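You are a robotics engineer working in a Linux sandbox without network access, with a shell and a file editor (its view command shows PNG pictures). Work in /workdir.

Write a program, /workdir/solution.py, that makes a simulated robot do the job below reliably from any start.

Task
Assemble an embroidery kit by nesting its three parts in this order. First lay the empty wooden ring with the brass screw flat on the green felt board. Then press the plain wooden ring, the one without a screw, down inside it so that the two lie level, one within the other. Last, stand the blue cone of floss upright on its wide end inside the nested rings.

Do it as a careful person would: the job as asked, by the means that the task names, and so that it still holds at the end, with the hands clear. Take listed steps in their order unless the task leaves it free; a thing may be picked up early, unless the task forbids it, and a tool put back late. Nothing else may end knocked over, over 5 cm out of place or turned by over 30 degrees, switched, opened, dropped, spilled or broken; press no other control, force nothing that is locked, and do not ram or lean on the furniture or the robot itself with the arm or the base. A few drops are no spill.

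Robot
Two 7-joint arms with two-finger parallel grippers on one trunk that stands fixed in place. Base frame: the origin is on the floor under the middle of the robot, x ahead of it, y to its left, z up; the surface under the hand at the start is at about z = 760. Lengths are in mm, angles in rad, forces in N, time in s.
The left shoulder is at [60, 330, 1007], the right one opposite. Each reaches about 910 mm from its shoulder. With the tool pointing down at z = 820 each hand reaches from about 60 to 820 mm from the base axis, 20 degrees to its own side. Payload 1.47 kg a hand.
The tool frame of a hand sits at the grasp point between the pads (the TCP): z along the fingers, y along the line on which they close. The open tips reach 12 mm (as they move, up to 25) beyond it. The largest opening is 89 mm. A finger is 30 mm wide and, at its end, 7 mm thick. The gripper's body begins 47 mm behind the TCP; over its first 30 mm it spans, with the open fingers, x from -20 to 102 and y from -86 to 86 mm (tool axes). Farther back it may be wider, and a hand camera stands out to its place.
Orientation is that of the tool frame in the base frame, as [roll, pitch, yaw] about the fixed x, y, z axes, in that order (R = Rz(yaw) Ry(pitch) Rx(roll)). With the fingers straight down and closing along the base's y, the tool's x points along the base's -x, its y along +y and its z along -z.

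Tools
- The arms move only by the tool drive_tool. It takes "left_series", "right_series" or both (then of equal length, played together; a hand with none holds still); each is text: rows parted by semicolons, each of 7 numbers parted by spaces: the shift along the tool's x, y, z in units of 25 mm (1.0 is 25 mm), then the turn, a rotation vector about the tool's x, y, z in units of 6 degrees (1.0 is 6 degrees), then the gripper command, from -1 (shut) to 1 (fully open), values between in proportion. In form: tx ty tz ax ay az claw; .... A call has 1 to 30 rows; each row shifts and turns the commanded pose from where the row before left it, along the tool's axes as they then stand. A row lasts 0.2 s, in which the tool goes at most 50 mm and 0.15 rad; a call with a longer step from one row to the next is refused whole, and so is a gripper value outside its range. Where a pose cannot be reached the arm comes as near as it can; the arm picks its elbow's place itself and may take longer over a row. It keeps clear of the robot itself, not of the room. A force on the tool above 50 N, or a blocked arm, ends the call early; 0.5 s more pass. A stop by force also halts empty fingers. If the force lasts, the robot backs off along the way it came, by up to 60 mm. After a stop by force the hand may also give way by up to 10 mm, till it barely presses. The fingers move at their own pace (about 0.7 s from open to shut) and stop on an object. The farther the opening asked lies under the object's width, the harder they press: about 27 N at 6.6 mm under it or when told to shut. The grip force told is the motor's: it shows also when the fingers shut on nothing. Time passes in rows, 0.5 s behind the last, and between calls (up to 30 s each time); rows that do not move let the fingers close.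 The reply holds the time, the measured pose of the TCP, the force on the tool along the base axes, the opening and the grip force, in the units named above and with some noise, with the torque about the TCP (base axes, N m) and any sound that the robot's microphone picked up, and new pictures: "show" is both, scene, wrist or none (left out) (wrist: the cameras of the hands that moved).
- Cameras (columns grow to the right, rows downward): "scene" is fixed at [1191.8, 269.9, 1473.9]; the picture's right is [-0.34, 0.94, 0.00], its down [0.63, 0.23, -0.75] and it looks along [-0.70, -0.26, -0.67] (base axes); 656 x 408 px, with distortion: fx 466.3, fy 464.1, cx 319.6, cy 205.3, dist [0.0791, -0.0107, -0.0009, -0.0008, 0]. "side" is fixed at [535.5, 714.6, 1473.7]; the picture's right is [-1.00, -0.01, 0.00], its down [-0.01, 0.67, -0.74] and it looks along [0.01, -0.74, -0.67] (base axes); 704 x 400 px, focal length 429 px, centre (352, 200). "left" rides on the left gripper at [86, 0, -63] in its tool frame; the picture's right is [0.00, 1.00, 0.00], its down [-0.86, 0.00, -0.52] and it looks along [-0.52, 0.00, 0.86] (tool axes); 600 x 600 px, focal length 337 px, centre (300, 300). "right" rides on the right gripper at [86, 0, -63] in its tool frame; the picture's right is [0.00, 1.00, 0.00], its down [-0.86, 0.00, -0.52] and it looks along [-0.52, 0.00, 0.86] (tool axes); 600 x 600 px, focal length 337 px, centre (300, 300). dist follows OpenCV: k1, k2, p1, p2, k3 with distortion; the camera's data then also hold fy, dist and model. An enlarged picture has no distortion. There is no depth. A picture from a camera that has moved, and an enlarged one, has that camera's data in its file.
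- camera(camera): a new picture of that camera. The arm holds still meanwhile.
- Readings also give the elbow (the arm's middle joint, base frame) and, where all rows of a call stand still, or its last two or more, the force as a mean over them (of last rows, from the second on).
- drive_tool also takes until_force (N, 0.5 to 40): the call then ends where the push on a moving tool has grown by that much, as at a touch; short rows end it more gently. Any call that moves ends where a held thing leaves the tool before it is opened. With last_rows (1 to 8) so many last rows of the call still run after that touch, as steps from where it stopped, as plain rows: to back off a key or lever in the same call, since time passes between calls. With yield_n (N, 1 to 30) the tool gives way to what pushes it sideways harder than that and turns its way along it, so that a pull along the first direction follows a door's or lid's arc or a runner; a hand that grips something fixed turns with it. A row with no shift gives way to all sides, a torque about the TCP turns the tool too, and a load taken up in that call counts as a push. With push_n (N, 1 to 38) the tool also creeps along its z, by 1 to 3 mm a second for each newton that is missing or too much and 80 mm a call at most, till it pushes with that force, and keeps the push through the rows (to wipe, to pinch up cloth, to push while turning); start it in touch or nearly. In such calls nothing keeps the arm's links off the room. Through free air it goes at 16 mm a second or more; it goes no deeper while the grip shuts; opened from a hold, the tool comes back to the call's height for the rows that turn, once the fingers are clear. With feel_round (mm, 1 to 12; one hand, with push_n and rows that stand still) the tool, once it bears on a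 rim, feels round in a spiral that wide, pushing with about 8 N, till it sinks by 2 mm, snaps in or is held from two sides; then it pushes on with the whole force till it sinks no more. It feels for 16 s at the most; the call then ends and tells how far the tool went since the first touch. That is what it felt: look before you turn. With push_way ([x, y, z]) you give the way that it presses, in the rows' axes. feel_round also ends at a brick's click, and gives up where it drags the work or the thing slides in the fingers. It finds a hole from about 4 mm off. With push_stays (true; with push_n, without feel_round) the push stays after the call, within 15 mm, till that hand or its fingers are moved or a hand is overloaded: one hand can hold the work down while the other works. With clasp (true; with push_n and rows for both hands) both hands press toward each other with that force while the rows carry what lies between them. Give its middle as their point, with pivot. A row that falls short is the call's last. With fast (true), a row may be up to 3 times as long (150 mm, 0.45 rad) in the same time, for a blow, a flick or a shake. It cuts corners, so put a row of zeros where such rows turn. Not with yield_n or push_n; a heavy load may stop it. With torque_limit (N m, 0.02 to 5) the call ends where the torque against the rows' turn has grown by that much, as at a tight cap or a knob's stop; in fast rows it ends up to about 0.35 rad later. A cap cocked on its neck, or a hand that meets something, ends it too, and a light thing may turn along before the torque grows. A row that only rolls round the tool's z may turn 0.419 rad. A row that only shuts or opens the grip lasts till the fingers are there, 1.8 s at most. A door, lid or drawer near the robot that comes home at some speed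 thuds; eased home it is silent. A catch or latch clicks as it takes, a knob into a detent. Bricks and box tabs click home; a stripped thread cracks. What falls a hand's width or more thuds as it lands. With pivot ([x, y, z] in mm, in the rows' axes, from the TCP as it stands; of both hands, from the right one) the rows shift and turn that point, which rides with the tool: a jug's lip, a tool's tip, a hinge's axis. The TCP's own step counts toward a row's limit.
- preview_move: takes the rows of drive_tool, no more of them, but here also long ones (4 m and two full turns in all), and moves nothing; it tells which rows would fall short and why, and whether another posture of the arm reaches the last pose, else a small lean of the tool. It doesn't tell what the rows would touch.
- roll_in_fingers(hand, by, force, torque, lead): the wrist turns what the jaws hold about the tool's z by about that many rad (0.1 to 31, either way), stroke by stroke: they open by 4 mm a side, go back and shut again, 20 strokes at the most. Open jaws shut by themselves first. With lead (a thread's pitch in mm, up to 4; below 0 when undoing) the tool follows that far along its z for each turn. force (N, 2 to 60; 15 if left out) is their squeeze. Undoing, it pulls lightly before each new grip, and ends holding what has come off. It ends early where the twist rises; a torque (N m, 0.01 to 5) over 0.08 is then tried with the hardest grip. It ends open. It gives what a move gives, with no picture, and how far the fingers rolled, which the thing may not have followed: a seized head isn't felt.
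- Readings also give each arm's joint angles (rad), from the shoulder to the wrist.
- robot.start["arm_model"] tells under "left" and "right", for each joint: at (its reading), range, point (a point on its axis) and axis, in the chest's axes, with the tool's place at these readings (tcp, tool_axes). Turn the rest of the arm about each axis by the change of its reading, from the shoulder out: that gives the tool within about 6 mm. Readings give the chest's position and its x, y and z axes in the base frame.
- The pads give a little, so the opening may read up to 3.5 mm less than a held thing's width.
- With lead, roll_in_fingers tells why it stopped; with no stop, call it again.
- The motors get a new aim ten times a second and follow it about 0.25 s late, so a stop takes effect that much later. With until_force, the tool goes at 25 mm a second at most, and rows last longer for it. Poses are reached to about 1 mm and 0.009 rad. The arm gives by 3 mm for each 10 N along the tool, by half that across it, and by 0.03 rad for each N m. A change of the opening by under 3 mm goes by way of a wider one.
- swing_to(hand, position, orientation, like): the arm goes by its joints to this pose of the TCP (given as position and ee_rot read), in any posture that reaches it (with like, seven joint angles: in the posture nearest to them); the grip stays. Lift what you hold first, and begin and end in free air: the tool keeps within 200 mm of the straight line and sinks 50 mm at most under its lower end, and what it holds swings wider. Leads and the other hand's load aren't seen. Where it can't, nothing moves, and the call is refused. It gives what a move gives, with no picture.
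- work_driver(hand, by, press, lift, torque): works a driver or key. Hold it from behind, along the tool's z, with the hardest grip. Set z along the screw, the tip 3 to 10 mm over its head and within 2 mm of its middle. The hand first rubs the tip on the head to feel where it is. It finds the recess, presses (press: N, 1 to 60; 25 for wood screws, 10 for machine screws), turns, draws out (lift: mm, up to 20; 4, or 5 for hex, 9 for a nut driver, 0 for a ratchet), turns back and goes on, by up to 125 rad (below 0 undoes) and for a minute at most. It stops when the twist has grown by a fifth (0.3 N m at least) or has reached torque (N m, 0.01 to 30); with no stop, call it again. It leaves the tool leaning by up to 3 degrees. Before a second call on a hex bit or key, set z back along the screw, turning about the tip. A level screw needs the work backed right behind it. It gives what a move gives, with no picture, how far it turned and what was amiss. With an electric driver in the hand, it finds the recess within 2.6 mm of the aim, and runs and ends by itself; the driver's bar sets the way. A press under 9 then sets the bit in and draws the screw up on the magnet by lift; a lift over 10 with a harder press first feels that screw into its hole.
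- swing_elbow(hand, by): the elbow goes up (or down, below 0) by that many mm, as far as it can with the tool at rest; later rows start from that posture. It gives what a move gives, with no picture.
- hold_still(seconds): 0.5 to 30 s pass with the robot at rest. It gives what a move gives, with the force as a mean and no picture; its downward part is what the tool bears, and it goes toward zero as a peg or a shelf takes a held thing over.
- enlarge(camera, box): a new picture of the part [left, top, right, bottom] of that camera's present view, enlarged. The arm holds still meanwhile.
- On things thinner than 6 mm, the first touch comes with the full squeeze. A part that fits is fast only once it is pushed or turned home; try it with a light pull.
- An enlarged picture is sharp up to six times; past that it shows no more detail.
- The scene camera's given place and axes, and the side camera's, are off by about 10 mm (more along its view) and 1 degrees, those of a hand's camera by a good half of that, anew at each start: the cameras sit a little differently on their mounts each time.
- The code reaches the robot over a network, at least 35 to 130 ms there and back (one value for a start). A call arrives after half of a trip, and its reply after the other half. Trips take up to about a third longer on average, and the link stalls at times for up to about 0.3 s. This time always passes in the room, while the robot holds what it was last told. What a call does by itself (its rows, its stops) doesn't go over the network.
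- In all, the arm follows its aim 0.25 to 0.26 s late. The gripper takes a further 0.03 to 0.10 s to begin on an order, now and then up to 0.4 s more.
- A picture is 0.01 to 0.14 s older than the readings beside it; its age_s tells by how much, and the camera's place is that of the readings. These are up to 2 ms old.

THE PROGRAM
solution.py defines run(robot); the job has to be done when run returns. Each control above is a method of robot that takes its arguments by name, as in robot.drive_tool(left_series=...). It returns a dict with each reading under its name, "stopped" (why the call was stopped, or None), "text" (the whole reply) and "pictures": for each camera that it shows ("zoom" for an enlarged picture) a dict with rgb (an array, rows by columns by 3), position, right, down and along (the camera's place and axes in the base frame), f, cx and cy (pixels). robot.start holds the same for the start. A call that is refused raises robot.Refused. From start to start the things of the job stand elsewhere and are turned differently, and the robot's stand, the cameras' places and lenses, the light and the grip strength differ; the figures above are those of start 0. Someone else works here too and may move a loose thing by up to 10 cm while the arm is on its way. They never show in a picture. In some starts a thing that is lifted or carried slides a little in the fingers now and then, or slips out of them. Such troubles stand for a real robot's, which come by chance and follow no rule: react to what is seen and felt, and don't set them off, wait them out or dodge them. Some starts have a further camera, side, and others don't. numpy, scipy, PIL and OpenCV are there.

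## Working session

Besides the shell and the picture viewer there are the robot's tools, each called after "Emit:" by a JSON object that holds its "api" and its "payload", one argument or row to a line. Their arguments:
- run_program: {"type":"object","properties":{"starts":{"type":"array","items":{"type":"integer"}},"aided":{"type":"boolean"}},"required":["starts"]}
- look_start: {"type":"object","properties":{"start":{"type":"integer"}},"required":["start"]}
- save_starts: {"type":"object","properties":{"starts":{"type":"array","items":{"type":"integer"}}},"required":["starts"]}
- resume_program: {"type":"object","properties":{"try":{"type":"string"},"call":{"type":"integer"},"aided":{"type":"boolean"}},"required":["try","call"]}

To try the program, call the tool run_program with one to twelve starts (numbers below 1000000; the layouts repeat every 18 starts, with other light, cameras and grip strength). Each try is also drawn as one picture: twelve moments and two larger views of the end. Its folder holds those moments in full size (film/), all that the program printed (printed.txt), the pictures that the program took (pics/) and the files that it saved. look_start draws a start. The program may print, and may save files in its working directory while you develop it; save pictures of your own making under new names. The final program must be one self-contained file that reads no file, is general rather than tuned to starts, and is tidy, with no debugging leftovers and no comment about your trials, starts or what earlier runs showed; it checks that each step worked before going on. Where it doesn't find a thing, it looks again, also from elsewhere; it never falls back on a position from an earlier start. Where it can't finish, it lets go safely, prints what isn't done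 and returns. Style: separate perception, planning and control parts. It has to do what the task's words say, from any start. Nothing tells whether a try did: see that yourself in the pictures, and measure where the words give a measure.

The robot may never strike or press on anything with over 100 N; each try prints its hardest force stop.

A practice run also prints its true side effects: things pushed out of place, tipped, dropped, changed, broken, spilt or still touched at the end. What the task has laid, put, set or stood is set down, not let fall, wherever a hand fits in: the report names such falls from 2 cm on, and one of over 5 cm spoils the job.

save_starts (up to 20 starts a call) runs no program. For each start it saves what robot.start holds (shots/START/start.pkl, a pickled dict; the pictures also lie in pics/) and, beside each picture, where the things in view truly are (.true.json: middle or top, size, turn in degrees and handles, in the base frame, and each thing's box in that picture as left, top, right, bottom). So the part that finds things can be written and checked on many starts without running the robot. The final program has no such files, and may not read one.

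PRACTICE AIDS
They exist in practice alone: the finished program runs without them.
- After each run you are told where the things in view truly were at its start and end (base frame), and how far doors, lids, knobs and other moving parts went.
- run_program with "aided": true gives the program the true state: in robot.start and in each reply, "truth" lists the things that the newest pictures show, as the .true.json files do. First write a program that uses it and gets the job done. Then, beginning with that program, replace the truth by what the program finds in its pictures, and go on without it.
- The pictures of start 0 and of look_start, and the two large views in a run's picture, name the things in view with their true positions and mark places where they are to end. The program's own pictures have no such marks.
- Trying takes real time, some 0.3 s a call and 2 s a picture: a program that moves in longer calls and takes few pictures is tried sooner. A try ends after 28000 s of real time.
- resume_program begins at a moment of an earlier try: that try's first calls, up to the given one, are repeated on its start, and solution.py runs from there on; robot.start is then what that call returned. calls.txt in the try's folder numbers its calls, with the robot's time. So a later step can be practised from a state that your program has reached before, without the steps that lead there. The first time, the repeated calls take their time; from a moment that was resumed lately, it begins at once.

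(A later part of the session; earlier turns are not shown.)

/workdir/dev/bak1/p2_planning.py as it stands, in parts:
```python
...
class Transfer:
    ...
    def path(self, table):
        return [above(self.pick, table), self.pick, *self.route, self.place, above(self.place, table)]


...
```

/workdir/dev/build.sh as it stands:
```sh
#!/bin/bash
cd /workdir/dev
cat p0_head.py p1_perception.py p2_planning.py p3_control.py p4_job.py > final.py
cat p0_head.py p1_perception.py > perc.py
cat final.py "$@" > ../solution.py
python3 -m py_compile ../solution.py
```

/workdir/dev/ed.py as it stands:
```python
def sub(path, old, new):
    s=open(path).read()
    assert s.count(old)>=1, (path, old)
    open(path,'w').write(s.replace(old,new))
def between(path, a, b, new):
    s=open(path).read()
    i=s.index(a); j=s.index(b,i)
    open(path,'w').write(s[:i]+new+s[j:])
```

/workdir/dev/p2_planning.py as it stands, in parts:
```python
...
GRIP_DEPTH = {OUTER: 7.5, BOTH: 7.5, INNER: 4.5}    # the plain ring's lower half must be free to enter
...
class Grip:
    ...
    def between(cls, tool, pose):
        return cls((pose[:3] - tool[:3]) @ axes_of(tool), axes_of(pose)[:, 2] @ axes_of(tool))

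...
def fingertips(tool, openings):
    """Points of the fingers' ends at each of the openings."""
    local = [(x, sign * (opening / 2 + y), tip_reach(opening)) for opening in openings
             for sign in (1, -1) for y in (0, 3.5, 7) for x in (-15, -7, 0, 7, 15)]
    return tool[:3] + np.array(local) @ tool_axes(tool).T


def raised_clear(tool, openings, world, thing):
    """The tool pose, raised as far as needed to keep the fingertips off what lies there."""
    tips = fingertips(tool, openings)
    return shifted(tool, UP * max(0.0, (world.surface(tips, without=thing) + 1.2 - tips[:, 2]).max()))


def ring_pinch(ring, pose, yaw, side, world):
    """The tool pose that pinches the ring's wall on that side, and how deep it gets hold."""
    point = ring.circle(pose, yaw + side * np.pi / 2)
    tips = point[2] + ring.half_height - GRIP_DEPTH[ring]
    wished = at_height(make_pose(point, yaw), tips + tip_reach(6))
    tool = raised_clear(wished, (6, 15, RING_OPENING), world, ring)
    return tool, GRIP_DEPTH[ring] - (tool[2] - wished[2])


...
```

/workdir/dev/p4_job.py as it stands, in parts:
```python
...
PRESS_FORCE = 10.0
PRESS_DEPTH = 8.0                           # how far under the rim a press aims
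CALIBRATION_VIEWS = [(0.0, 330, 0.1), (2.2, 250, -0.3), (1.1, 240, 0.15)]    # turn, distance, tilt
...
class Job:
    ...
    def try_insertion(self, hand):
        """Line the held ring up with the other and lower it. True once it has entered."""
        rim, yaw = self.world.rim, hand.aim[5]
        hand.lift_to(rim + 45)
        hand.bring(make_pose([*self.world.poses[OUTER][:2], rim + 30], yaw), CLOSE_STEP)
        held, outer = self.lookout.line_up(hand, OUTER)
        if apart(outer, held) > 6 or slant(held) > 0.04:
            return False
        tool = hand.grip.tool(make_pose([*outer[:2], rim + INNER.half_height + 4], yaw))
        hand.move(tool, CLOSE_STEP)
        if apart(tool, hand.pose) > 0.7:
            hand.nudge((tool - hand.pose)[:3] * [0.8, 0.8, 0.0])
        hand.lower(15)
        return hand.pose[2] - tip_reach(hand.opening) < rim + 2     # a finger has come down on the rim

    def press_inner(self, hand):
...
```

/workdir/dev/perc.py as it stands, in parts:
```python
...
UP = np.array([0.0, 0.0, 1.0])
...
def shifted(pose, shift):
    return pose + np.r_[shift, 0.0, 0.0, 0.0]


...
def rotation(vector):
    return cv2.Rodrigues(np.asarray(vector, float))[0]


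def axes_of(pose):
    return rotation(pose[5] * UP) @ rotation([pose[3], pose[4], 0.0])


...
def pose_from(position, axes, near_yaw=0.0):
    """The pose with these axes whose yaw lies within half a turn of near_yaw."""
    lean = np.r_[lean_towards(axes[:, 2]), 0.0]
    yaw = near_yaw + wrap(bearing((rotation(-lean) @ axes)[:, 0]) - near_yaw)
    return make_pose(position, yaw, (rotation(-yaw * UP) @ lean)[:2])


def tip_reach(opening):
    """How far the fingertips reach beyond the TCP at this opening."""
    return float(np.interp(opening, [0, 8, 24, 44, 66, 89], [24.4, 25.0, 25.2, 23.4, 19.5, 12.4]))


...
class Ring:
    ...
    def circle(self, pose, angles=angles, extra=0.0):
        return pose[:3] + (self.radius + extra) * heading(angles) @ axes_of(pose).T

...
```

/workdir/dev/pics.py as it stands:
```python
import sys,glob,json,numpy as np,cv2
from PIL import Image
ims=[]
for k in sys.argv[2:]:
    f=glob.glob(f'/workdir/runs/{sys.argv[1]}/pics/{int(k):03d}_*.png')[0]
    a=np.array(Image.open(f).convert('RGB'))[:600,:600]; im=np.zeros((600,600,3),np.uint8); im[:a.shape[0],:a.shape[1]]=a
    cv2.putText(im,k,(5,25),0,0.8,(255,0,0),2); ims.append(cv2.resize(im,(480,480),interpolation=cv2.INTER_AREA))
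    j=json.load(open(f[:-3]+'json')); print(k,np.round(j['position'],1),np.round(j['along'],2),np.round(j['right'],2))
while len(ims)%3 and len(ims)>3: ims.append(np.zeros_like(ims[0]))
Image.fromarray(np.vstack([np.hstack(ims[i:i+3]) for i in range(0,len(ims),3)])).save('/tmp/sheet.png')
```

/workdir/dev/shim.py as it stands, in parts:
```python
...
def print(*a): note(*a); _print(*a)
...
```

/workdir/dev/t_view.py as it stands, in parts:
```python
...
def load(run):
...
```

Emit:
{"api": "run_program", "payload": {
  "starts": [117,118,119,120,121,122,123,124,125,134]
}}

```text
start 117: the program ran to its end; ended at 269 s after 140 calls; force stops 0; side effects: none; picture: runs/020_start117/film.png
truly, at the start (base frame, mm): outer hoop ring middle [516.0, 152.0, 765.0], turned -24.0 degrees; felt bead board middle [507.0, -112.0, 764.0], turned -93.0 degrees; inner hoop ring middle [490.0, -458.0, 765.0], turned -145.0 degrees; outer ring top [482.0, 162.0, 760.0], turned -24.0 degrees; floss cone middle [670.0, 308.0, 808.0], turned -102.0 degrees; outer ring screw middle [519.0, 227.0, 765.0], turned to 0.0 degrees (shut 0.0, open 2880.0); outer ring half middle [442.0, 180.0, 765.0], turned to 0.0 degrees (shut 0.0, open 3.0); linen cloth middle [786.0, 84.0, 764.0]; butter floss skein middle [842.0, 204.0, 766.0], turned -90.0 degrees; tiger embroidery hoop middle [814.0, 51.0, 767.0], turned -90.0 degrees
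truly, at the end (base frame, mm): outer hoop ring middle [541.0, -122.0, 773.0], turned -27.0 degrees; felt bead board middle [507.0, -112.0, 764.0], turned -93.0 degrees; inner hoop ring middle [507.0, -112.0, 773.0], turned -150.0 degrees; outer ring top [507.0, -111.0, 768.0], turned -27.0 degrees; floss cone middle [509.0, -111.0, 816.0], turned -105.0 degrees
truly, parts that move: outer ring screw turns from 0 (shut) to 2880 (open) degrees: 0 at the start, 0 to 0 on the way, 0 at the end; outer ring half turns from 0 (shut) to 3 (open) degrees: 0 at the start, 0 to 0 on the way, 0 at the end; practice hoop screw turns from -360 (shut) to 0 (open) degrees: 0 at the start, 0 to 0 on the way, 0 at the end; hoop thumb screw turns from -360 (shut) to 360 (open) degrees: -0 at the start, -0 to -0 on the way, -0 at the end; winder chuck turns from 0 (shut) to 360 (open) degrees: 0 at the start, 0 to 0 on the way, 0 at the end; winder crank turns from 0 (shut) to 360 (open) degrees: 0 at the start, 0 to 0 on the way, 0 at the end
Setback: the plain ring is no longer where it was
The kit is assembled.

start 118: the program ran to its end; ended at 231 s after 124 calls; force stops 0; side effects: none; picture: runs/020_start118/film.png
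truly, at the start (base frame, mm): outer hoop ring middle [488.0, 293.0, 765.0], turned -150.0 degrees; felt bead board middle [480.0, -29.0, 764.0], turned 5.0 degrees; inner hoop ring middle [530.0, -353.0, 765.0], turned 10.0 degrees; outer ring top [516.0, 315.0, 760.0], turned -150.0 degrees; floss cone middle [632.0, 430.0, 808.0], turned -52.0 degrees; outer ring half middle [553.0, 337.0, 765.0], turned to 0.0 degrees (shut 0.0, open 3.0); outer ring screw middle [548.0, 247.0, 765.0], turned to 0.0 degrees (shut 0.0, open 2880.0); practice hoop middle [740.0, -248.0, 765.0], turned -70.0 degrees
truly, at the end (base frame, mm): outer hoop ring middle [450.0, -46.0, 773.0], turned -155.0 degrees; felt bead board middle [480.0, -29.0, 764.0], turned 5.0 degrees; inner hoop ring middle [479.0, -27.0, 773.0], turned 15.0 degrees; outer ring top [480.0, -27.0, 768.0], turned -155.0 degrees; floss cone middle [481.0, -25.0, 816.0], turned -64.0 degrees; winder crank middle [684.0, -630.0, 823.0], turned to 0.0 degrees (shut 0.0, open 360.0)
truly, parts that move: outer ring half turns from 0 (shut) to 3 (open) degrees: 0 at the start, 0 to 0 on the way, 0 at the end; outer ring screw turns from 0 (shut) to 2880 (open) degrees: 0 at the start, 0 to 0 on the way, 0 at the end; winder crank turns from 0 (shut) to 360 (open) degrees: 0 at the start, 0 to 0 on the way, 0 at the end; hoop thumb screw turns from -360 (shut) to 360 (open) degrees: -0 at the start, -0 to -0 on the way, -0 at the end; winder chuck turns from 0 (shut) to 360 (open) degrees: 0 at the start, 0 to 0 on the way, 0 at the end
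The kit is assembled.

start 119: the program ran to its end; ended at 232 s after 121 calls; force stops 0; side effects: none; picture: runs/020_start119/film.png
truly, at the start (base frame, mm): outer hoop ring middle [505.0, 375.0, 765.0], turned -58.0 degrees; felt bead board middle [451.0, -38.0, 764.0], turned 85.0 degrees; inner hoop ring middle [469.0, -331.0, 765.0], turned 44.0 degrees; outer ring top [482.0, 402.0, 760.0], turned -58.0 degrees; floss cone middle [701.0, 394.0, 808.0], turned 61.0 degrees; outer ring half middle [459.0, 438.0, 765.0], turned to 0.0 degrees (shut 0.0, open 3.0); outer ring screw middle [549.0, 436.0, 765.0], turned to 0.0 degrees (shut 0.0, open 2880.0); practice hoop middle [690.0, -248.0, 765.0], turned -70.0 degrees; tiger embroidery hoop middle [764.0, 151.0, 767.0], turned -90.0 degrees; parked thread middle [794.0, 117.0, 770.0]; linen cloth middle [736.0, 184.0, 764.0]; parked thread middle [795.0, 131.0, 772.0]; parked thread middle [745.0, 198.0, 773.0]; practice hoop screw middle [767.0, -227.0, 765.0], turned to 0.0 degrees (shut -360.0, open 0.0); linen square middle [730.0, 645.0, 773.0]; wool pressing mat middle [725.0, 650.0, 766.0], turned -89.0 degrees
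truly, at the end (base frame, mm): outer hoop ring middle [475.0, -62.0, 773.0], turned -55.0 degrees; felt bead board middle [451.0, -38.0, 764.0], turned 85.0 degrees; inner hoop ring middle [451.0, -37.0, 773.0], turned 47.0 degrees; outer ring top [451.0, -37.0, 768.0], turned -55.0 degrees; floss cone middle [453.0, -39.0, 816.0], turned 62.0 degrees; winder crank middle [634.0, -630.0, 823.0], turned to 0.0 degrees (shut 0.0, open 360.0); winder chuck middle [665.0, -530.0, 806.0], turned to 0.0 degrees (shut 0.0, open 360.0); floss cone middle [665.0, -420.0, 824.0], turned -90.0 degrees
truly, parts that move: outer ring half turns from 0 (shut) to 3 (open) degrees: 0 at the start, 0 to 0 on the way, 0 at the end; outer ring screw turns from 0 (shut) to 2880 (open) degrees: 0 at the start, 0 to 0 on the way, 0 at the end; practice hoop screw turns from -360 (shut) to 0 (open) degrees: 0 at the start, 0 to 0 on the way, 0 at the end; hoop thumb screw turns from -360 (shut) to 360 (open) degrees: -0 at the start, -0 to -0 on the way, -0 at the end; winder crank turns from 0 (shut) to 360 (open) degrees: 0 at the start, 0 to 0 on the way, 0 at the end; winder chuck turns from 0 (shut) to 360 (open) degrees: 0 at the start, 0 to 0 on the way, 0 at the end
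The kit is assembled.

start 120: the program ran to its end; ended at 237 s after 121 calls; force stops 0; side effects: none; picture: runs/020_start120/film.png
truly, at the start (base frame, mm): outer hoop ring middle [594.0, 168.0, 765.0], turned -99.0 degrees; felt bead board middle [510.0, -58.0, 764.0], turned 9.0 degrees; inner hoop ring middle [435.0, -528.0, 765.0], turned 91.0 degrees; outer ring top [595.0, 203.0, 760.0], turned -99.0 degrees; floss cone middle [706.0, 297.0, 808.0], turned 93.0 degrees; outer ring half middle [602.0, 246.0, 765.0], turned to 0.0 degrees (shut 0.0, open 3.0); outer ring screw middle [668.0, 184.0, 765.0], turned to 0.0 degrees (shut 0.0, open 2880.0)
truly, at the end (base frame, mm): outer hoop ring middle [506.0, -93.0, 773.0], turned -104.0 degrees; felt bead board middle [510.0, -58.0, 764.0], turned 9.0 degrees; inner hoop ring middle [509.0, -58.0, 773.0], turned 95.0 degrees; outer ring top [510.0, -58.0, 768.0], turned -104.0 degrees; floss cone middle [512.0, -60.0, 816.0], turned 95.0 degrees
truly, parts that move: outer ring half turns from 0 (shut) to 3 (open) degrees: 0 at the start, 0 to 0 on the way, 0 at the end; outer ring screw turns from 0 (shut) to 2880 (open) degrees: 0 at the start, 0 to 0 on the way, 0 at the end; hoop thumb screw turns from -360 (shut) to 360 (open) degrees: -0 at the start, -0 to -0 on the way, -0 at the end; practice hoop screw turns from -360 (shut) to 0 (open) degrees: 0 at the start, 0 to 0 on the way, 0 at the end
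The kit is assembled.

start 121: the program ran to its end; ended at 228 s after 119 calls; force stops 0; side effects: none; picture: runs/020_start121/film.png
truly, at the start (base frame, mm): outer hoop ring middle [577.0, 394.0, 765.0], turned 66.0 degrees; felt bead board middle [523.0, 87.0, 764.0], turned 50.0 degrees; inner hoop ring middle [496.0, -158.0, 765.0], turned -34.0 degrees; outer ring top [567.0, 360.0, 760.0], turned 66.0 degrees; floss cone middle [774.0, 432.0, 808.0], turned -31.0 degrees; outer ring screw middle [502.0, 397.0, 765.0], turned to 0.0 degrees (shut 0.0, open 2880.0); outer ring half middle [549.0, 320.0, 765.0], turned to 0.0 degrees (shut 0.0, open 3.0); practice hoop middle [790.0, -248.0, 765.0], turned -70.0 degrees
truly, at the end (base frame, mm): outer hoop ring middle [533.0, 122.0, 773.0], turned 68.0 degrees; felt bead board middle [523.0, 87.0, 764.0], turned 50.0 degrees; inner hoop ring middle [523.0, 88.0, 773.0], turned -36.0 degrees; outer ring top [524.0, 88.0, 768.0], turned 68.0 degrees; floss cone middle [525.0, 88.0, 816.0], turned -63.0 degrees
truly, parts that move: outer ring screw turns from 0 (shut) to 2880 (open) degrees: 0 at the start, 0 to 0 on the way, 0 at the end; outer ring half turns from 0 (shut) to 3 (open) degrees: 0 at the start, 0 to 0 on the way, 0 at the end; hoop thumb screw turns from -360 (shut) to 360 (open) degrees: -0 at the start, -0 to -0 on the way, -0 at the end; practice hoop screw turns from -360 (shut) to 0 (open) degrees: 0 at the start, 0 to 0 on the way, 0 at the end
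The kit is assembled.

start 122: the program ran to its end; ended at 277 s after 146 calls; force stops 0; side effects: none; picture: runs/020_start122/film.png
truly, at the start (base frame, mm): outer hoop ring middle [471.0, 42.0, 765.0], turned -67.0 degrees; felt bead board middle [620.0, -120.0, 764.0], turned -90.0 degrees; inner hoop ring middle [508.0, -483.0, 765.0], turned 154.0 degrees; outer ring top [453.0, 72.0, 760.0], turned -67.0 degrees; floss cone middle [753.0, 250.0, 808.0], turned -45.0 degrees; outer ring half middle [436.0, 112.0, 765.0], turned to 0.0 degrees (shut 0.0, open 3.0); outer ring screw middle [525.0, 95.0, 765.0], turned to 0.0 degrees (shut 0.0, open 2880.0); practice hoop middle [740.0, -348.0, 765.0], turned -70.0 degrees
truly, at the end (base frame, mm): outer hoop ring middle [638.0, -151.0, 773.0], turned -70.0 degrees; felt bead board middle [620.0, -120.0, 764.0], turned -90.0 degrees; inner hoop ring middle [621.0, -121.0, 773.0], turned 156.0 degrees; outer ring top [621.0, -120.0, 768.0], turned -70.0 degrees; floss cone middle [622.0, -120.0, 816.0], turned -57.0 degrees
truly, parts that move: outer ring half turns from 0 (shut) to 3 (open) degrees: 0 at the start, 0 to 0 on the way, 0 at the end; outer ring screw turns from 0 (shut) to 2880 (open) degrees: 0 at the start, 0 to 0 on the way, 0 at the end; hoop thumb screw turns from -360 (shut) to 360 (open) degrees: -0 at the start, -0 to -0 on the way, -0 at the end; practice hoop screw turns from -360 (shut) to 0 (open) degrees: 0 at the start, 0 to 0 on the way, 0 at the end; winder chuck turns from 0 (shut) to 360 (open) degrees: 0 at the start, 0 to 0 on the way, 0 at the end; winder crank turns from 0 (shut) to 360 (open) degrees: 0 at the start, 0 to 0 on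 the way, 0 at the end
Setback: the plain ring is no longer where it was
The kit is assembled.

start 123: the program ran to its end; ended at 244 s after 121 calls; force stops 0; side effects: none; picture: runs/020_start123/film.png
truly, at the start (base frame, mm): outer hoop ring middle [517.0, 260.0, 765.0], turned 43.0 degrees; felt bead board middle [534.0, -57.0, 764.0], turned -141.0 degrees; inner hoop ring middle [495.0, -306.0, 765.0], turned -133.0 degrees; outer ring top [495.0, 233.0, 760.0], turned 43.0 degrees; floss cone middle [860.0, 395.0, 808.0], turned 143.0 degrees; outer ring screw middle [449.0, 292.0, 765.0], turned to 0.0 degrees (shut 0.0, open 2880.0); outer ring half middle [464.0, 203.0, 765.0], turned to 0.0 degrees (shut 0.0, open 3.0); practice hoop middle [790.0, -298.0, 765.0], turned -70.0 degrees
truly, at the end (base frame, mm): outer hoop ring middle [558.0, -30.0, 773.0], turned 39.0 degrees; felt bead board middle [534.0, -57.0, 764.0], turned -141.0 degrees; inner hoop ring middle [533.0, -56.0, 773.0], turned -131.0 degrees; outer ring top [534.0, -56.0, 768.0], turned 39.0 degrees; floss cone middle [535.0, -59.0, 816.0], turned 142.0 degrees
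truly, parts that move: outer ring screw turns from 0 (shut) to 2880 (open) degrees: 0 at the start, 0 to 0 on the way, 0 at the end; outer ring half turns from 0 (shut) to 3 (open) degrees: 0 at the start, 0 to 0 on the way, 0 at the end; hoop thumb screw turns from -360 (shut) to 360 (open) degrees: -0 at the start, -0 to -0 on the way, -0 at the end; winder chuck turns from 0 (shut) to 360 (open) degrees: 0 at the start, 0 to 0 on the way, 0 at the end; iron heat dial turns from 0 (shut) to 270 (open) degrees: 0 at the start, 0 to 0 on the way, 0 at the end
The kit is assembled.

start 124: the program ran to its end; ended at 1336 s after 792 calls; force stops 0; side effects: none; picture: runs/020_start124/film.png
truly, at the start (base frame, mm): outer hoop ring middle [633.0, 168.0, 765.0], turned -75.0 degrees; felt bead board middle [548.0, 7.0, 764.0], turned -92.0 degrees; inner hoop ring middle [493.0, -386.0, 765.0], turned -17.0 degrees; outer ring top [619.0, 201.0, 760.0], turned -75.0 degrees; floss cone middle [780.0, 401.0, 808.0], turned -112.0 degrees; practice hoop middle [790.0, -298.0, 765.0], turned -70.0 degrees; outer ring half middle [607.0, 243.0, 765.0], turned to 0.0 degrees (shut 0.0, open 3.0); practice hoop screw middle [867.0, -278.0, 765.0], turned to 0.0 degrees (shut -360.0, open 0.0); floss cone middle [765.0, -470.0, 824.0], turned -90.0 degrees; outer ring screw middle [693.0, 214.0, 765.0], turned to 0.0 degrees (shut 0.0, open 2880.0); floss bobbin middle [950.0, -300.0, 763.0], turned -65.0 degrees; empty spool middle [880.0, -455.0, 780.0], turned -90.0 degrees; floss bobbin middle [955.0, -355.0, 763.0], turned -105.0 degrees; empty spool middle [865.0, -500.0, 780.0], turned -90.0 degrees; winder chuck middle [765.0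, -580.0, 806.0], turned to 0.0 degrees (shut 0.0, open 360.0)
truly, at the end (base frame, mm): outer hoop ring middle [563.0, -19.0, 773.0], turned -72.0 degrees; felt bead board middle [549.0, 8.0, 764.0], turned -92.0 degrees; inner hoop ring middle [548.0, 13.0, 773.0], turned 6.0 degrees; outer ring top [548.0, 13.0, 768.0], turned -72.0 degrees; floss cone middle [547.0, 13.0, 816.0], turned -109.0 degrees
truly, parts that move: outer ring half turns from 0 (shut) to 3 (open) degrees: 0 at the start, 0 to 0 on the way, 0 at the end; practice hoop screw turns from -360 (shut) to 0 (open) degrees: 0 at the start, 0 to 0 on the way, 0 at the end; outer ring screw turns from 0 (shut) to 2880 (open) degrees: 0 at the start, 0 to 0 on the way, 0 at the end; winder chuck turns from 0 (shut) to 360 (open) degrees: 0 at the start, 0 to 0 on the way, 0 at the end; hoop thumb screw turns from -360 (shut) to 360 (open) degrees: -0 at the start, -0 to -0 on the way, -0 at the end; winder crank turns from 0 (shut) to 360 (open) degrees: 0 at the start, 0 to 0 on the way, 0 at the end
Setback: the plain ring is no longer where it was
Setback: the plain ring has left the fingers
Setback: the plain ring has left the fingers
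Setback: the plain ring does not go in
Setback: the plain ring does not go in
Setback: the plain ring has left the fingers
Setback: the right hand did not arrive: stopped in row 2 (right hand): the held thing left the tool; the commanded pose is now the measured one
Setback: the plain ring does not go in
Setback: the plain ring does not go in
Setback: the plain ring does not go in
Setback: the plain ring does not go in
Setback: the plain ring does not go in
Setback: the plain ring has left the fingers
Setback: the plain ring has left the fingers
Setback: the plain ring does not go in
Setback: the plain ring does not go in
Setback: the plain ring has left the fingers
Setback: the right hand did not arrive: stopped in row 2 (right hand): the held thing left the tool; the commanded pose is now the measured one
The kit is assembled.

start 125: the program ran to its end; ended at 248 s after 120 calls; force stops 0; side effects: none; picture: runs/020_start125/film.png
truly, at the start (base frame, mm): outer hoop ring middle [510.0, 217.0, 765.0], turned -89.0 degrees; felt bead board middle [504.0, -51.0, 764.0], turned 93.0 degrees; inner hoop ring middle [440.0, -381.0, 765.0], turned -76.0 degrees; outer ring top [504.0, 252.0, 760.0], turned -89.0 degrees; floss cone middle [579.0, 338.0, 808.0], turned -31.0 degrees; outer ring half middle [503.0, 295.0, 765.0], turned to 0.0 degrees (shut 0.0, open 3.0); outer ring screw middle [579.0, 247.0, 765.0], turned to 0.0 degrees (shut 0.0, open 2880.0); linen cloth middle [736.0, 134.0, 764.0]; butter floss skein middle [792.0, 254.0, 766.0], turned -90.0 degrees
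truly, at the end (base frame, mm): outer hoop ring middle [513.0, -84.0, 773.0], turned -85.0 degrees; felt bead board middle [504.0, -51.0, 764.0], turned 93.0 degrees; inner hoop ring middle [505.0, -50.0, 773.0], turned -81.0 degrees; outer ring top [505.0, -50.0, 768.0], turned -85.0 degrees; floss cone middle [504.0, -49.0, 816.0], turned -35.0 degrees; winder crank middle [634.0, -680.0, 823.0], turned to 0.0 degrees (shut 0.0, open 360.0); winder chuck middle [665.0, -580.0, 806.0], turned to 0.0 degrees (shut 0.0, open 360.0); floss cone middle [665.0, -470.0, 824.0], turned -90.0 degrees
truly, parts that move: outer ring half turns from 0 (shut) to 3 (open) degrees: 0 at the start, 0 to 0 on the way, 0 at the end; outer ring screw turns from 0 (shut) to 2880 (open) degrees: 0 at the start, 0 to 0 on the way, 0 at the end; winder crank turns from 0 (shut) to 360 (open) degrees: 0 at the start, 0 to 0 on the way, 0 at the end; winder chuck turns from 0 (shut) to 360 (open) degrees: 0 at the start, 0 to 0 on the way, 0 at the end; hoop thumb screw turns from -360 (shut) to 360 (open) degrees: -0 at the start, -0 to -0 on the way, -0 at the end; practice hoop screw turns from -360 (shut) to 0 (open) degrees: 0 at the start, 0 to 0 on the way, 0 at the end
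The kit is assembled.

start 134: the program ran to its end; ended at 285 s after 146 calls; force stops 0; side effects: none; picture: runs/020_start134/film.png
truly, at the start (base frame, mm): outer hoop ring middle [447.0, 260.0, 765.0], turned -142.0 degrees; felt bead board middle [708.0, -92.0, 764.0], turned 94.0 degrees; inner hoop ring middle [456.0, -334.0, 765.0], turned -112.0 degrees; outer ring top [472.0, 285.0, 760.0], turned -142.0 degrees; floss cone middle [665.0, 233.0, 808.0], turned 94.0 degrees; outer ring half middle [506.0, 312.0, 765.0], turned to 0.0 degrees (shut 0.0, open 3.0); outer ring screw middle [512.0, 221.0, 765.0], turned to 0.0 degrees (shut 0.0, open 2880.0); practice hoop middle [740.0, -298.0, 765.0], turned -70.0 degrees; linen square middle [779.0, 595.0, 773.0]; wool pressing mat middle [775.0, 600.0, 766.0], turned -88.0 degrees
truly, at the end (base frame, mm): outer hoop ring middle [684.0, -114.0, 773.0], turned -145.0 degrees; felt bead board middle [708.0, -92.0, 764.0], turned 94.0 degrees; inner hoop ring middle [711.0, -90.0, 773.0], turned -115.0 degrees; outer ring top [710.0, -90.0, 768.0], turned -145.0 degrees; floss cone middle [710.0, -92.0, 816.0], turned 97.0 degrees; winder crank middle [684.0, -680.0, 823.0], turned to 0.0 degrees (shut 0.0, open 360.0)
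truly, parts that move: outer ring half turns from 0 (shut) to 3 (open) degrees: 0 at the start, 0 to 0 on the way, 0 at the end; outer ring screw turns from 0 (shut) to 2880 (open) degrees: 0 at the start, 0 to 0 on the way, 0 at the end; practice hoop screw turns from -360 (shut) to 0 (open) degrees: 0 at the start, 0 to 0 on the way, 0 at the end; hoop thumb screw turns from -360 (shut) to 360 (open) degrees: -0 at the start, -0 to -0 on the way, -0 at the end; winder crank turns from 0 (shut) to 360 (open) degrees: 0 at the start, 0 to 0 on the way, 0 at the end
Setback: the right hand cannot reach that low
The kit is assembled.
```

```bash
cd /workdir/dev; cp ../solution.py good_020.py; sed -i '/^ATTEMPTS = 10/d' shim.py; echo 'ATTEMPTS = 14' > att.py; ./build.sh shim.py att.py; cd ..; ls runs/020_start124/pics/*.png | xargs -n1 basename | sed 's/.png//; s/right/r/; s/left/l/' | sed -n '20,75p' | tr '\n' ' '
```

```text
072_r 077_r 084_l 087_l 092_r 096_r 100_r 106_r 115_l 118_l 123_r 126_r 131_r 137_r 145_l 148_l 153_r 157_r 163_r 168_r 175_r 177_r 184_r 190_r 195_r 207_l 210_l 215_r 219_r 225_r 230_r 236_r 243_r 250_r 257_r 261_r 273_l 276_l 280_r 285_r 296_l 299_l 303_r 307_r 313_r 318_r 324_r 331_r 337_r 343_r 347_r 359_l 362_l 367_r 371_r 376_r 
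```

Emit:
{"api": "run_program", "payload": {
  "starts": [124,134],
  "aided": true
}}

```text
start 124: the program ran to its end; ended at 314 s after 162 calls; force stops 0; side effects: none; picture: runs/021_start124/film.png
truly, at the start (base frame, mm): outer hoop ring middle [633.0, 168.0, 765.0], turned -75.0 degrees; felt bead board middle [548.0, 7.0, 764.0], turned -92.0 degrees; inner hoop ring middle [493.0, -386.0, 765.0], turned -17.0 degrees; outer ring top [619.0, 201.0, 760.0], turned -75.0 degrees; floss cone middle [780.0, 401.0, 808.0], turned -112.0 degrees; practice hoop middle [790.0, -298.0, 765.0], turned -70.0 degrees; outer ring half middle [607.0, 243.0, 765.0], turned to 0.0 degrees (shut 0.0, open 3.0); practice hoop screw middle [867.0, -278.0, 765.0], turned to 0.0 degrees (shut -360.0, open 0.0); floss cone middle [765.0, -470.0, 824.0], turned -90.0 degrees; outer ring screw middle [693.0, 214.0, 765.0], turned to 0.0 degrees (shut 0.0, open 2880.0); floss bobbin middle [950.0, -300.0, 763.0], turned -65.0 degrees; empty spool middle [880.0, -455.0, 780.0], turned -90.0 degrees; floss bobbin middle [955.0, -355.0, 763.0], turned -105.0 degrees; empty spool middle [865.0, -500.0, 780.0], turned -90.0 degrees; winder chuck middle [765.0, -580.0, 806.0], turned to 0.0 degrees (shut 0.0, open 360.0)
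truly, at the end (base frame, mm): outer hoop ring middle [570.0, -97.0, 773.0], turned -78.0 degrees; felt bead board middle [559.0, -63.0, 764.0], turned -93.0 degrees; inner hoop ring middle [558.0, -64.0, 773.0], turned -15.0 degrees; outer ring top [558.0, -64.0, 768.0], turned -78.0 degrees; floss cone middle [559.0, -63.0, 816.0], turned -117.0 degrees
truly, parts that move: outer ring half turns from 0 (shut) to 3 (open) degrees: 0 at the start, 0 to 0 on the way, 0 at the end; practice hoop screw turns from -360 (shut) to 0 (open) degrees: 0 at the start, 0 to 0 on the way, 0 at the end; outer ring screw turns from 0 (shut) to 2880 (open) degrees: 0 at the start, 0 to 0 on the way, 0 at the end; winder chuck turns from 0 (shut) to 360 (open) degrees: 0 at the start, 0 to 0 on the way, 0 at the end; hoop thumb screw turns from -360 (shut) to 360 (open) degrees: -0 at the start, -0 to -0 on the way, -0 at the end; winder crank turns from 0 (shut) to 360 (open) degrees: 0 at the start, 0 to 0 on the way, 0 at the end
Setback: the blue cone has left the fingers
The kit is assembled.

start 134: the program ran to its end; ended at 236 s after 121 calls; force stops 0; side effects: none; picture: runs/021_start134/film.png
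truly, at the start (base frame, mm): outer hoop ring middle [447.0, 260.0, 765.0], turned -142.0 degrees; felt bead board middle [708.0, -92.0, 764.0], turned 94.0 degrees; inner hoop ring middle [456.0, -334.0, 765.0], turned -112.0 degrees; outer ring top [472.0, 285.0, 760.0], turned -142.0 degrees; floss cone middle [665.0, 233.0, 808.0], turned 94.0 degrees; outer ring half middle [506.0, 312.0, 765.0], turned to 0.0 degrees (shut 0.0, open 3.0); outer ring screw middle [512.0, 221.0, 765.0], turned to 0.0 degrees (shut 0.0, open 2880.0); practice hoop middle [740.0, -298.0, 765.0], turned -70.0 degrees; linen square middle [779.0, 595.0, 773.0]; wool pressing mat middle [775.0, 600.0, 766.0], turned -88.0 degrees
truly, at the end (base frame, mm): outer hoop ring middle [683.0, -116.0, 773.0], turned -144.0 degrees; felt bead board middle [708.0, -92.0, 764.0], turned 94.0 degrees; inner hoop ring middle [709.0, -92.0, 773.0], turned -114.0 degrees; outer ring top [709.0, -91.0, 768.0], turned -144.0 degrees; floss cone middle [708.0, -92.0, 816.0], turned 97.0 degrees; winder crank middle [684.0, -680.0, 823.0], turned to 0.0 degrees (shut 0.0, open 360.0)
truly, parts that move: outer ring half turns from 0 (shut) to 3 (open) degrees: 0 at the start, 0 to 0 on the way, 0 at the end; outer ring screw turns from 0 (shut) to 2880 (open) degrees: 0 at the start, 0 to 0 on the way, 0 at the end; practice hoop screw turns from -360 (shut) to 0 (open) degrees: 0 at the start, 0 to 0 on the way, 0 at the end; hoop thumb screw turns from -360 (shut) to 360 (open) degrees: -0 at the start, -0 to -0 on the way, -0 at the end; winder crank turns from 0 (shut) to 360 (open) degrees: 0 at the start, 0 to 0 on the way, 0 at the end
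The kit is assembled.
```

```bash
cd /workdir; python3 dev/pics.py 020_start124 153 157 163 168 215 219 225 230 280
```

```text
153 [550.1  53.  993.7] [ 0.   -0.52 -0.85] [ 1.    0.02 -0.  ]
157 [482.9  41.8 902.5] [ 0.03 -0.52 -0.86] [1.   0.05 0.  ]
163 [484.6  40.9 890.2] [ 0.03 -0.52 -0.86] [1.   0.05 0.  ]
168 [471.5  99.7 875. ] [ 0.11 -0.7  -0.71] [0.99 0.13 0.02]
215 [550.7  53.5 994.3] [ 0.01 -0.52 -0.85] [ 1.    0.02 -0.  ]
219 [483.2  42.  902. ] [ 0.03 -0.51 -0.86] [1.   0.05 0.  ]
225 [483.1  41.5 890.4] [ 0.03 -0.52 -0.86] [ 1.    0.06 -0.  ]
230 [476.  101.8 878.5] [ 0.07 -0.67 -0.74] [ 0.99  0.13 -0.01]
280 [549.3  54.8 994.8] [ 0.01 -0.52 -0.86] [ 1.    0.02 -0.  ]
```

View /tmp/sheet.png

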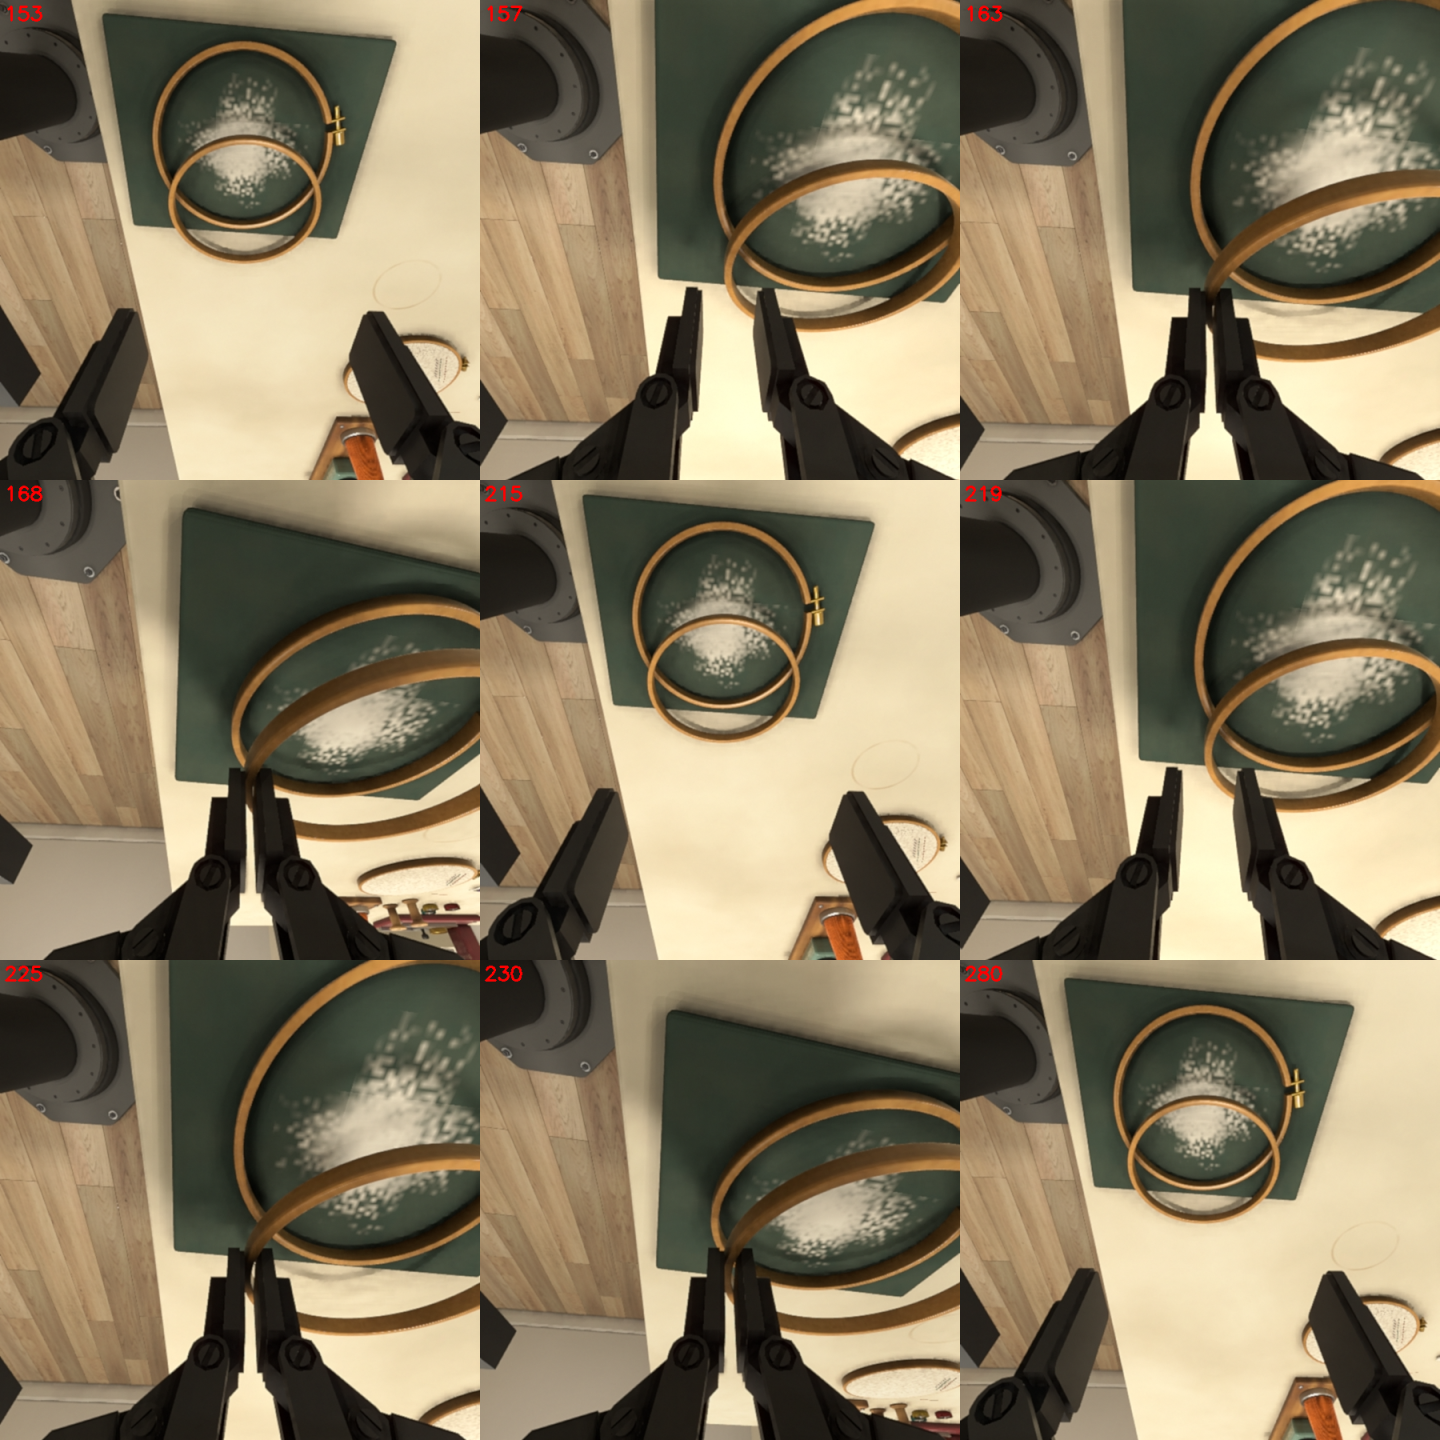

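```bash
cd /workdir; awk '{printf "%s:%s@%d ", $1, substr($4,1,1), $2}' runs/020_start134/calls.txt | cut -c560-1000; echo; grep -E "preview|lower right" runs/021_start134/notes.txt | tail -6 | cut -c1-200; python3 - <<'E'
import pickle,numpy as np
s,l=pickle.load(open('/workdir/runs/021_start134/log.pkl','rb'))
for k in range(80,96):
    n,kw,r=l[k]
    if n=='drive_tool' and 'right_series' in kw: print(k+1,r['clock'],r['right_position'],r['right_ee_rot'],r['right_wrist_force'],kw.get('until_force'),(r['stopped'] or '')[:20],r['right_joint angles'])
    elif n=='preview_move': print(k+1,r['text'][:150])
E
```

```text
d@139 70:d@140 71:d@141 72:c@141 73:d@143 74:d@144 75:d@146 76:d@147 77:d@148 78:d@151 79:p@151 80:d@153 81:c@153 82:p@154 83:p@154 84:d@156 85:d@158 86:d@162 87:d@163 88:d@166 89:d@169 90:d@171 91:d@173 92:d@176 93:d@178 94:d@180 95:p@180 96:d@181 97:c@181 98:d@187 99:p@187 100:d@191 101:c@191 102:d@197 103:p@197 104:d@202 105:c@202 106:p@204 107:p@204 108:d@206 109:d@208 110:d@211 111:d@213 112:d@215 113:d@218 114:d@220 115:d@222 116:d

[64] lower right False [ 398.9 -363.4  790.2] tips 765.0
[74] lower right True [ 654.5 -117.5  802.9] tips 778.1
[81]   preview right hand would fall short: row 1, 2, 5 (row 1: the arm is stretched; short by 11.0 mm and 0.017 rad; no clear posture reaches the last pose from here; it does with the 
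[85] lower right True [702.2 -29.5 802.3] tips 777.9
[88] lower right True [ 648.5 -114.4  802.3] tips 777.9
[91] lower right True [ 743.6 -145.8  802.1] tips 777.7
81 right hand would fall short: row 1, 2, 5 (row 1: the arm is stretched; short by 11.0 mm and 0.017 rad; no clear posture reaches the last pose from her
82 every row is in reach
83 155.3 [700.3, -30.8, 900.8] [-3.14, 0.0, -1.072] [-0.1, 1.0, 0.2] None  [0.408, 1.068, 0.091, 0.599, -0.08, 1.475, 1.532]
84 157.4 [701.0, -29.6, 818.4] [-3.14, 0.0, -1.073] [-0.5, 0.0, -0.7] None  [0.4, 1.072, 0.086, 0.827, -0.079, 1.243, 1.539]
85 160.7 [702.2, -29.5, 802.3] [-3.14, 0.0, -1.072] [-0.9, 0.1, 1.6] 10.0 stopped in row 12 (r [0.401, 1.094, 0.082, 0.831, -0.079, 1.216, 1.539]
86 162.4 [701.8, -29.4, 817.5] [-3.14, 0.0, -1.072] [-0.1, 0.0, 0.8] None  [0.403, 1.079, 0.082, 0.819, -0.077, 1.246, 1.538]
87 164.8 [648.1, -114.5, 817.7] [-3.138, 0.0, -1.073] [0.1, -0.3, -0.4] None  [0.291, 0.688, 0.079, 1.506, -0.059, 0.948, 1.459]
88 167.9 [648.5, -114.4, 802.3] [-3.14, 0.0, -1.072] [0.5, -0.6, 0.7] 10.0 stopped in row 12 (r [0.293, 0.712, 0.073, 1.51, -0.061, 0.92, 1.459]
89 169.7 [648.1, -114.7, 817.4] [-3.14, 0.0, -1.072] [0.0, 0.3, -0.4] None  [0.293, 0.686, 0.073, 1.508, -0.058, 0.948, 1.457]
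90 172.0 [743.9, -146.1, 817.6] [-3.141, 0.002, -1.072] [-0.9, 0.5, -0.4] None  [0.239, 1.079, 0.052, 0.815, -0.047, 1.25, 1.351]
91 175.2 [743.6, -145.8, 802.1] [3.14, 0.002, -1.072] [-0.1, 0.3, 1.0] 10.0 stopped in row 12 (r [0.241, 1.093, 0.049, 0.834, -0.045, 1.218, 1.351]
92 177.0 [743.1, -145.3, 818.6] [-3.141, 0.002, -1.072] [0.0, -0.8, 0.4] None  [0.243, 1.073, 0.049, 0.822, -0.044, 1.248, 1.351]
93 179.2 [742.7, -145.9, 898.4] [-3.141, 0.002, -1.072] [-0.3, 0.3, 0.6] None  [0.25, 1.079, 0.044, 0.581, -0.038, 1.482, 1.346]
94 every row is in reach
95 181.0 [680.8, -114.2, 928.3] [-2.946, -0.032, -1.075] [-0.5, 0.4, 0.1] None  [0.288, 0.524, 0.059, 1.497, -0.037, 0.923, 1.428]
```

```bash
cd /workdir; sed -n '91,95p' runs/020_start134/calls.txt; cat > solution.py <<'E'
def run(robot):
    s = robot.start
    print({k: s.get(k) for k in ("right_position", "right_ee_rot", "right_wrist_force", "right_finger_gap", "stopped")})
    print(s.get("text", "")[:500])
E
```

```text
91 173.5 s drive_tool
92 176.5 s drive_tool
93 178.8 s drive_tool
94 180.0 s drive_tool
95 180.1 s preview_move
```

Emit:
{"api": "resume_program", "payload": {
  "try": "020_start134",
  "call": 92
}}

```text
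start 134: the program ran to its end; ended at 175 s after 0 calls; force stops 0; side effects: outer ring is still touched; inner ring is still touched; picture: runs/022_start134/film.png
truly, at the start (base frame, mm): outer hoop ring middle [447.0, 260.0, 765.0], turned -142.0 degrees; felt bead board middle [708.0, -92.0, 764.0], turned 94.0 degrees; inner hoop ring middle [456.0, -334.0, 765.0], turned -112.0 degrees; outer ring top [472.0, 285.0, 760.0], turned -142.0 degrees; floss cone middle [665.0, 233.0, 808.0], turned 94.0 degrees; outer ring half middle [506.0, 312.0, 765.0], turned to 0.0 degrees (shut 0.0, open 3.0); outer ring screw middle [512.0, 221.0, 765.0], turned to 0.0 degrees (shut 0.0, open 2880.0); practice hoop middle [740.0, -298.0, 765.0], turned -70.0 degrees; linen square middle [779.0, 595.0, 773.0]; wool pressing mat middle [775.0, 600.0, 766.0], turned -88.0 degrees
truly, at the end (base frame, mm): outer hoop ring middle [684.0, -115.0, 773.0], turned -144.0 degrees; felt bead board middle [708.0, -92.0, 764.0], turned 94.0 degrees; inner hoop ring middle [709.0, -90.0, 773.0], turned -114.0 degrees; outer ring top [709.0, -90.0, 768.0], turned -144.0 degrees; floss cone middle [665.0, 233.0, 808.0], turned 94.0 degrees; outer ring screw middle [748.0, -155.0, 773.0], turned to 0.0 degrees (shut 0.0, open 2880.0); outer ring half middle [744.0, -65.0, 773.0], turned to 0.0 degrees (shut 0.0, open 3.0); practice hoop screw middle [817.0, -277.0, 765.0], turned to 0.0 degrees (shut -360.0, open 0.0); practice hoop middle [740.0, -298.0, 765.0], turned -70.0 degrees; parked thread middle [779.0, 50.0, 772.0]; parked thread middle [781.0, 50.0, 772.0]; parked thread middle [777.0, 53.0, 772.0]; floss bobbin middle [900.0, -300.0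, 763.0], turned -65.0 degrees; thread offcut middle [925.0, 13.0, 761.0]; tiger embroidery hoop middle [814.0, 102.0, 767.0], turned -90.0 degrees; thread offcut middle [962.0, 17.0, 763.0]
truly, parts that move: outer ring half turns from 0 (shut) to 3 (open) degrees: 0 at the start, 0 to 0 on the way, 0 at the end; outer ring screw turns from 0 (shut) to 2880 (open) degrees: 0 at the start, 0 to 0 on the way, 0 at the end; practice hoop screw turns from -360 (shut) to 0 (open) degrees: 0 at the start, 0 to 0 on the way, 0 at the end; hoop thumb screw turns from -360 (shut) to 360 (open) degrees: -0 at the start, -0 to -0 on the way, -0 at the end
{'right_position': [744.8, -144.5, 802.2], 'right_ee_rot': [-3.14, -0.007, -1.065], 'right_wrist_force': [-2.3, -1.5, 7.4], 'right_finger_gap': 0.0, 'stopped': None}
clock: 175.5
left_position: [308.7, 561.3, 1018.1]
left_ee_rot: [-3.14, -0.002, 0.899]
left_wrist_force: [-0.3, 0.4, 0.2]
left_ft_torque: [0.0, -0.01, -0.01]
left_finger_gap: 89.0
left_gripper_force: 0.1
left_joint angles: [-1.016, -0.485, 0.222, 2.34, 0.105, 1.276, 0.049]
left_elbow: [24.2, 244.9, 1291.4]
right_position: [744.8, -144.5, 802.2]
right_ee_rot: [-3.14, -0.007, -1.065]
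right_wrist_force: [-2.3, -1.5, 7.4]
right_ft_torque: [-0.05, 0.05, -0.01]
right_finger_gap: 0.0
right_gripper_forc
```

```bash
cd /workdir/dev; cat > /tmp/e.py <<'E'
import sys; sys.path.insert(0,'/workdir/dev')
from ed import *
sub('p4_job.py','PRESS_DEPTH = 8.0                           # how far under the rim a press aims','PRESS_DEPTH = 14.0                          # how far under the rim a press aims, as the arm gives')
between('p2_planning.py','def ring_pinch(','    tool = raised_clear(wished','''def ring_pinch(ring, pose, yaw, side, world):
    """The tool pose that pinches the ring's wall squarely on that side, and how deep it gets hold."""
    square = pose_from(ring.circle(pose, yaw + side * np.pi / 2), axes_of(pose) @ rotation(yaw * UP), yaw)
    wished = shifted(square, (ring.half_height - GRIP_DEPTH[ring] + tip_reach(6)) * axes_of(pose)[:, 2])
''')
sub('p4_job.py','''        return hand.pose[2] - tip_reach(hand.opening) < rim + 2     # a finger has come down on the rim
''','''        return fingertips(hand.pose, [hand.opening])[:, 2].min() < rim + 2      # a finger is down on the rim
''')
E
python3 /tmp/e.py; grep -n "def ring_pinch" -A22 p2_planning.py; cat inj_ring.py; grep -n "make_pose(.*0.0, lean_towards\|FLAT =\|LOOSE =" p*.py
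```

```text
149:def ring_pinch(ring, pose, yaw, side, world):
150-    """The tool pose that pinches the ring's wall squarely on that side, and how deep it gets hold."""
151-    square = pose_from(ring.circle(pose, yaw + side * np.pi / 2), axes_of(pose) @ rotation(yaw * UP), yaw)
152-    wished = shifted(square, (ring.half_height - GRIP_DEPTH[ring] + tip_reach(6)) * axes_of(pose)[:, 2])
153-    tool = raised_clear(wished, (6, 15, RING_OPENING), world, ring)
154-    return tool, GRIP_DEPTH[ring] - (tool[2] - wished[2])
155-
156-
157-def ring_picks(arm, ring, world):
158-    """Costs and poses of the ways to pinch a ring, away from the screw and rather on the near side."""
159-    pose = world.poses[ring]
160-    for yaw, side in itertools.product(arm.yaws(pose), (1, -1)):
161-        tool, depth = ring_pinch(ring, pose, yaw, side, world)
162-        angle = bearing(tool[:3] - pose[:3])
163-        cost = np.cos(angle) + 0.5 * (GRIP_DEPTH[ring] - depth)
164-        if ring is not INNER and world.screw is not None:
165-            from_screw = abs(wrap(angle - world.screw))
166-            cost += np.inf if from_screw < 0.65 else 0.4 * (from_screw > np.pi - 0.3)
167-        if depth > 3.2:
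168-            yield cost, tool
169-
170-
171-def cone_picks(arm, world):

# ---- injected ring drops (dev only) ----
_rng = np.random.default_rng()
_left = {OUTER: 2, INNER: 4}
_carry = Handler.carry
def _carry2(self, hand, thing, transfer):
    _carry(self, hand, thing, transfer)
    if thing is not CONE and _left[thing] > 0:
        _left[thing] -= 1
        w = self.world; o = w.poses[BOARD]
        ang = np.sign(hand.arm.shoulder[1]) * np.pi / 2 + _rng.uniform(-0.4, 0.4)
        r = _rng.choice([30, 60, 90, 130] if thing is OUTER else [5, 12, 30, 60, 100, 130])
        hand.bring(make_pose([*(o[:3] + r * heading(ang))[:2], w.table + 41], hand.aim[5]))
        note('INJECT drop at r', r, hand.pose)
        hand.claw = -0.5; hand._drive([hand.aim] * 6); hand.opening = 0.0
        raise Setback('injected drop')
Handler.carry = _carry2
ATTEMPTS = 16
p1_perception.py:11:FLAT = [20, 20, 2.5, 0.012, 0.012, 0]
p1_perception.py:12:LOOSE = [20, 20, 12, 0.25, 0.25, 0]
p1_perception.py:343:            pose = make_pose(middle, 0.0, lean_towards(swing @ axes[:, 2]))
p1_perception.py:425:        return make_pose(place, 0.0, lean_towards(swing @ axes_of(guess)[:, 2]))
p2_planning.py:77:        return make_pose(tool[:3] + axes @ self.offset, 0.0, lean_towards(axes @ self.axis))
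perc.py:256:FLAT = [20, 20, 2.5, 0.012, 0.012, 0]
perc.py:257:LOOSE = [20, 20, 12, 0.25, 0.25, 0]
perc.py:588:            pose = make_pose(middle, 0.0, lean_towards(swing @ axes[:, 2]))
perc.py:670:        return make_pose(place, 0.0, lean_towards(swing @ axes_of(guess)[:, 2]))
```

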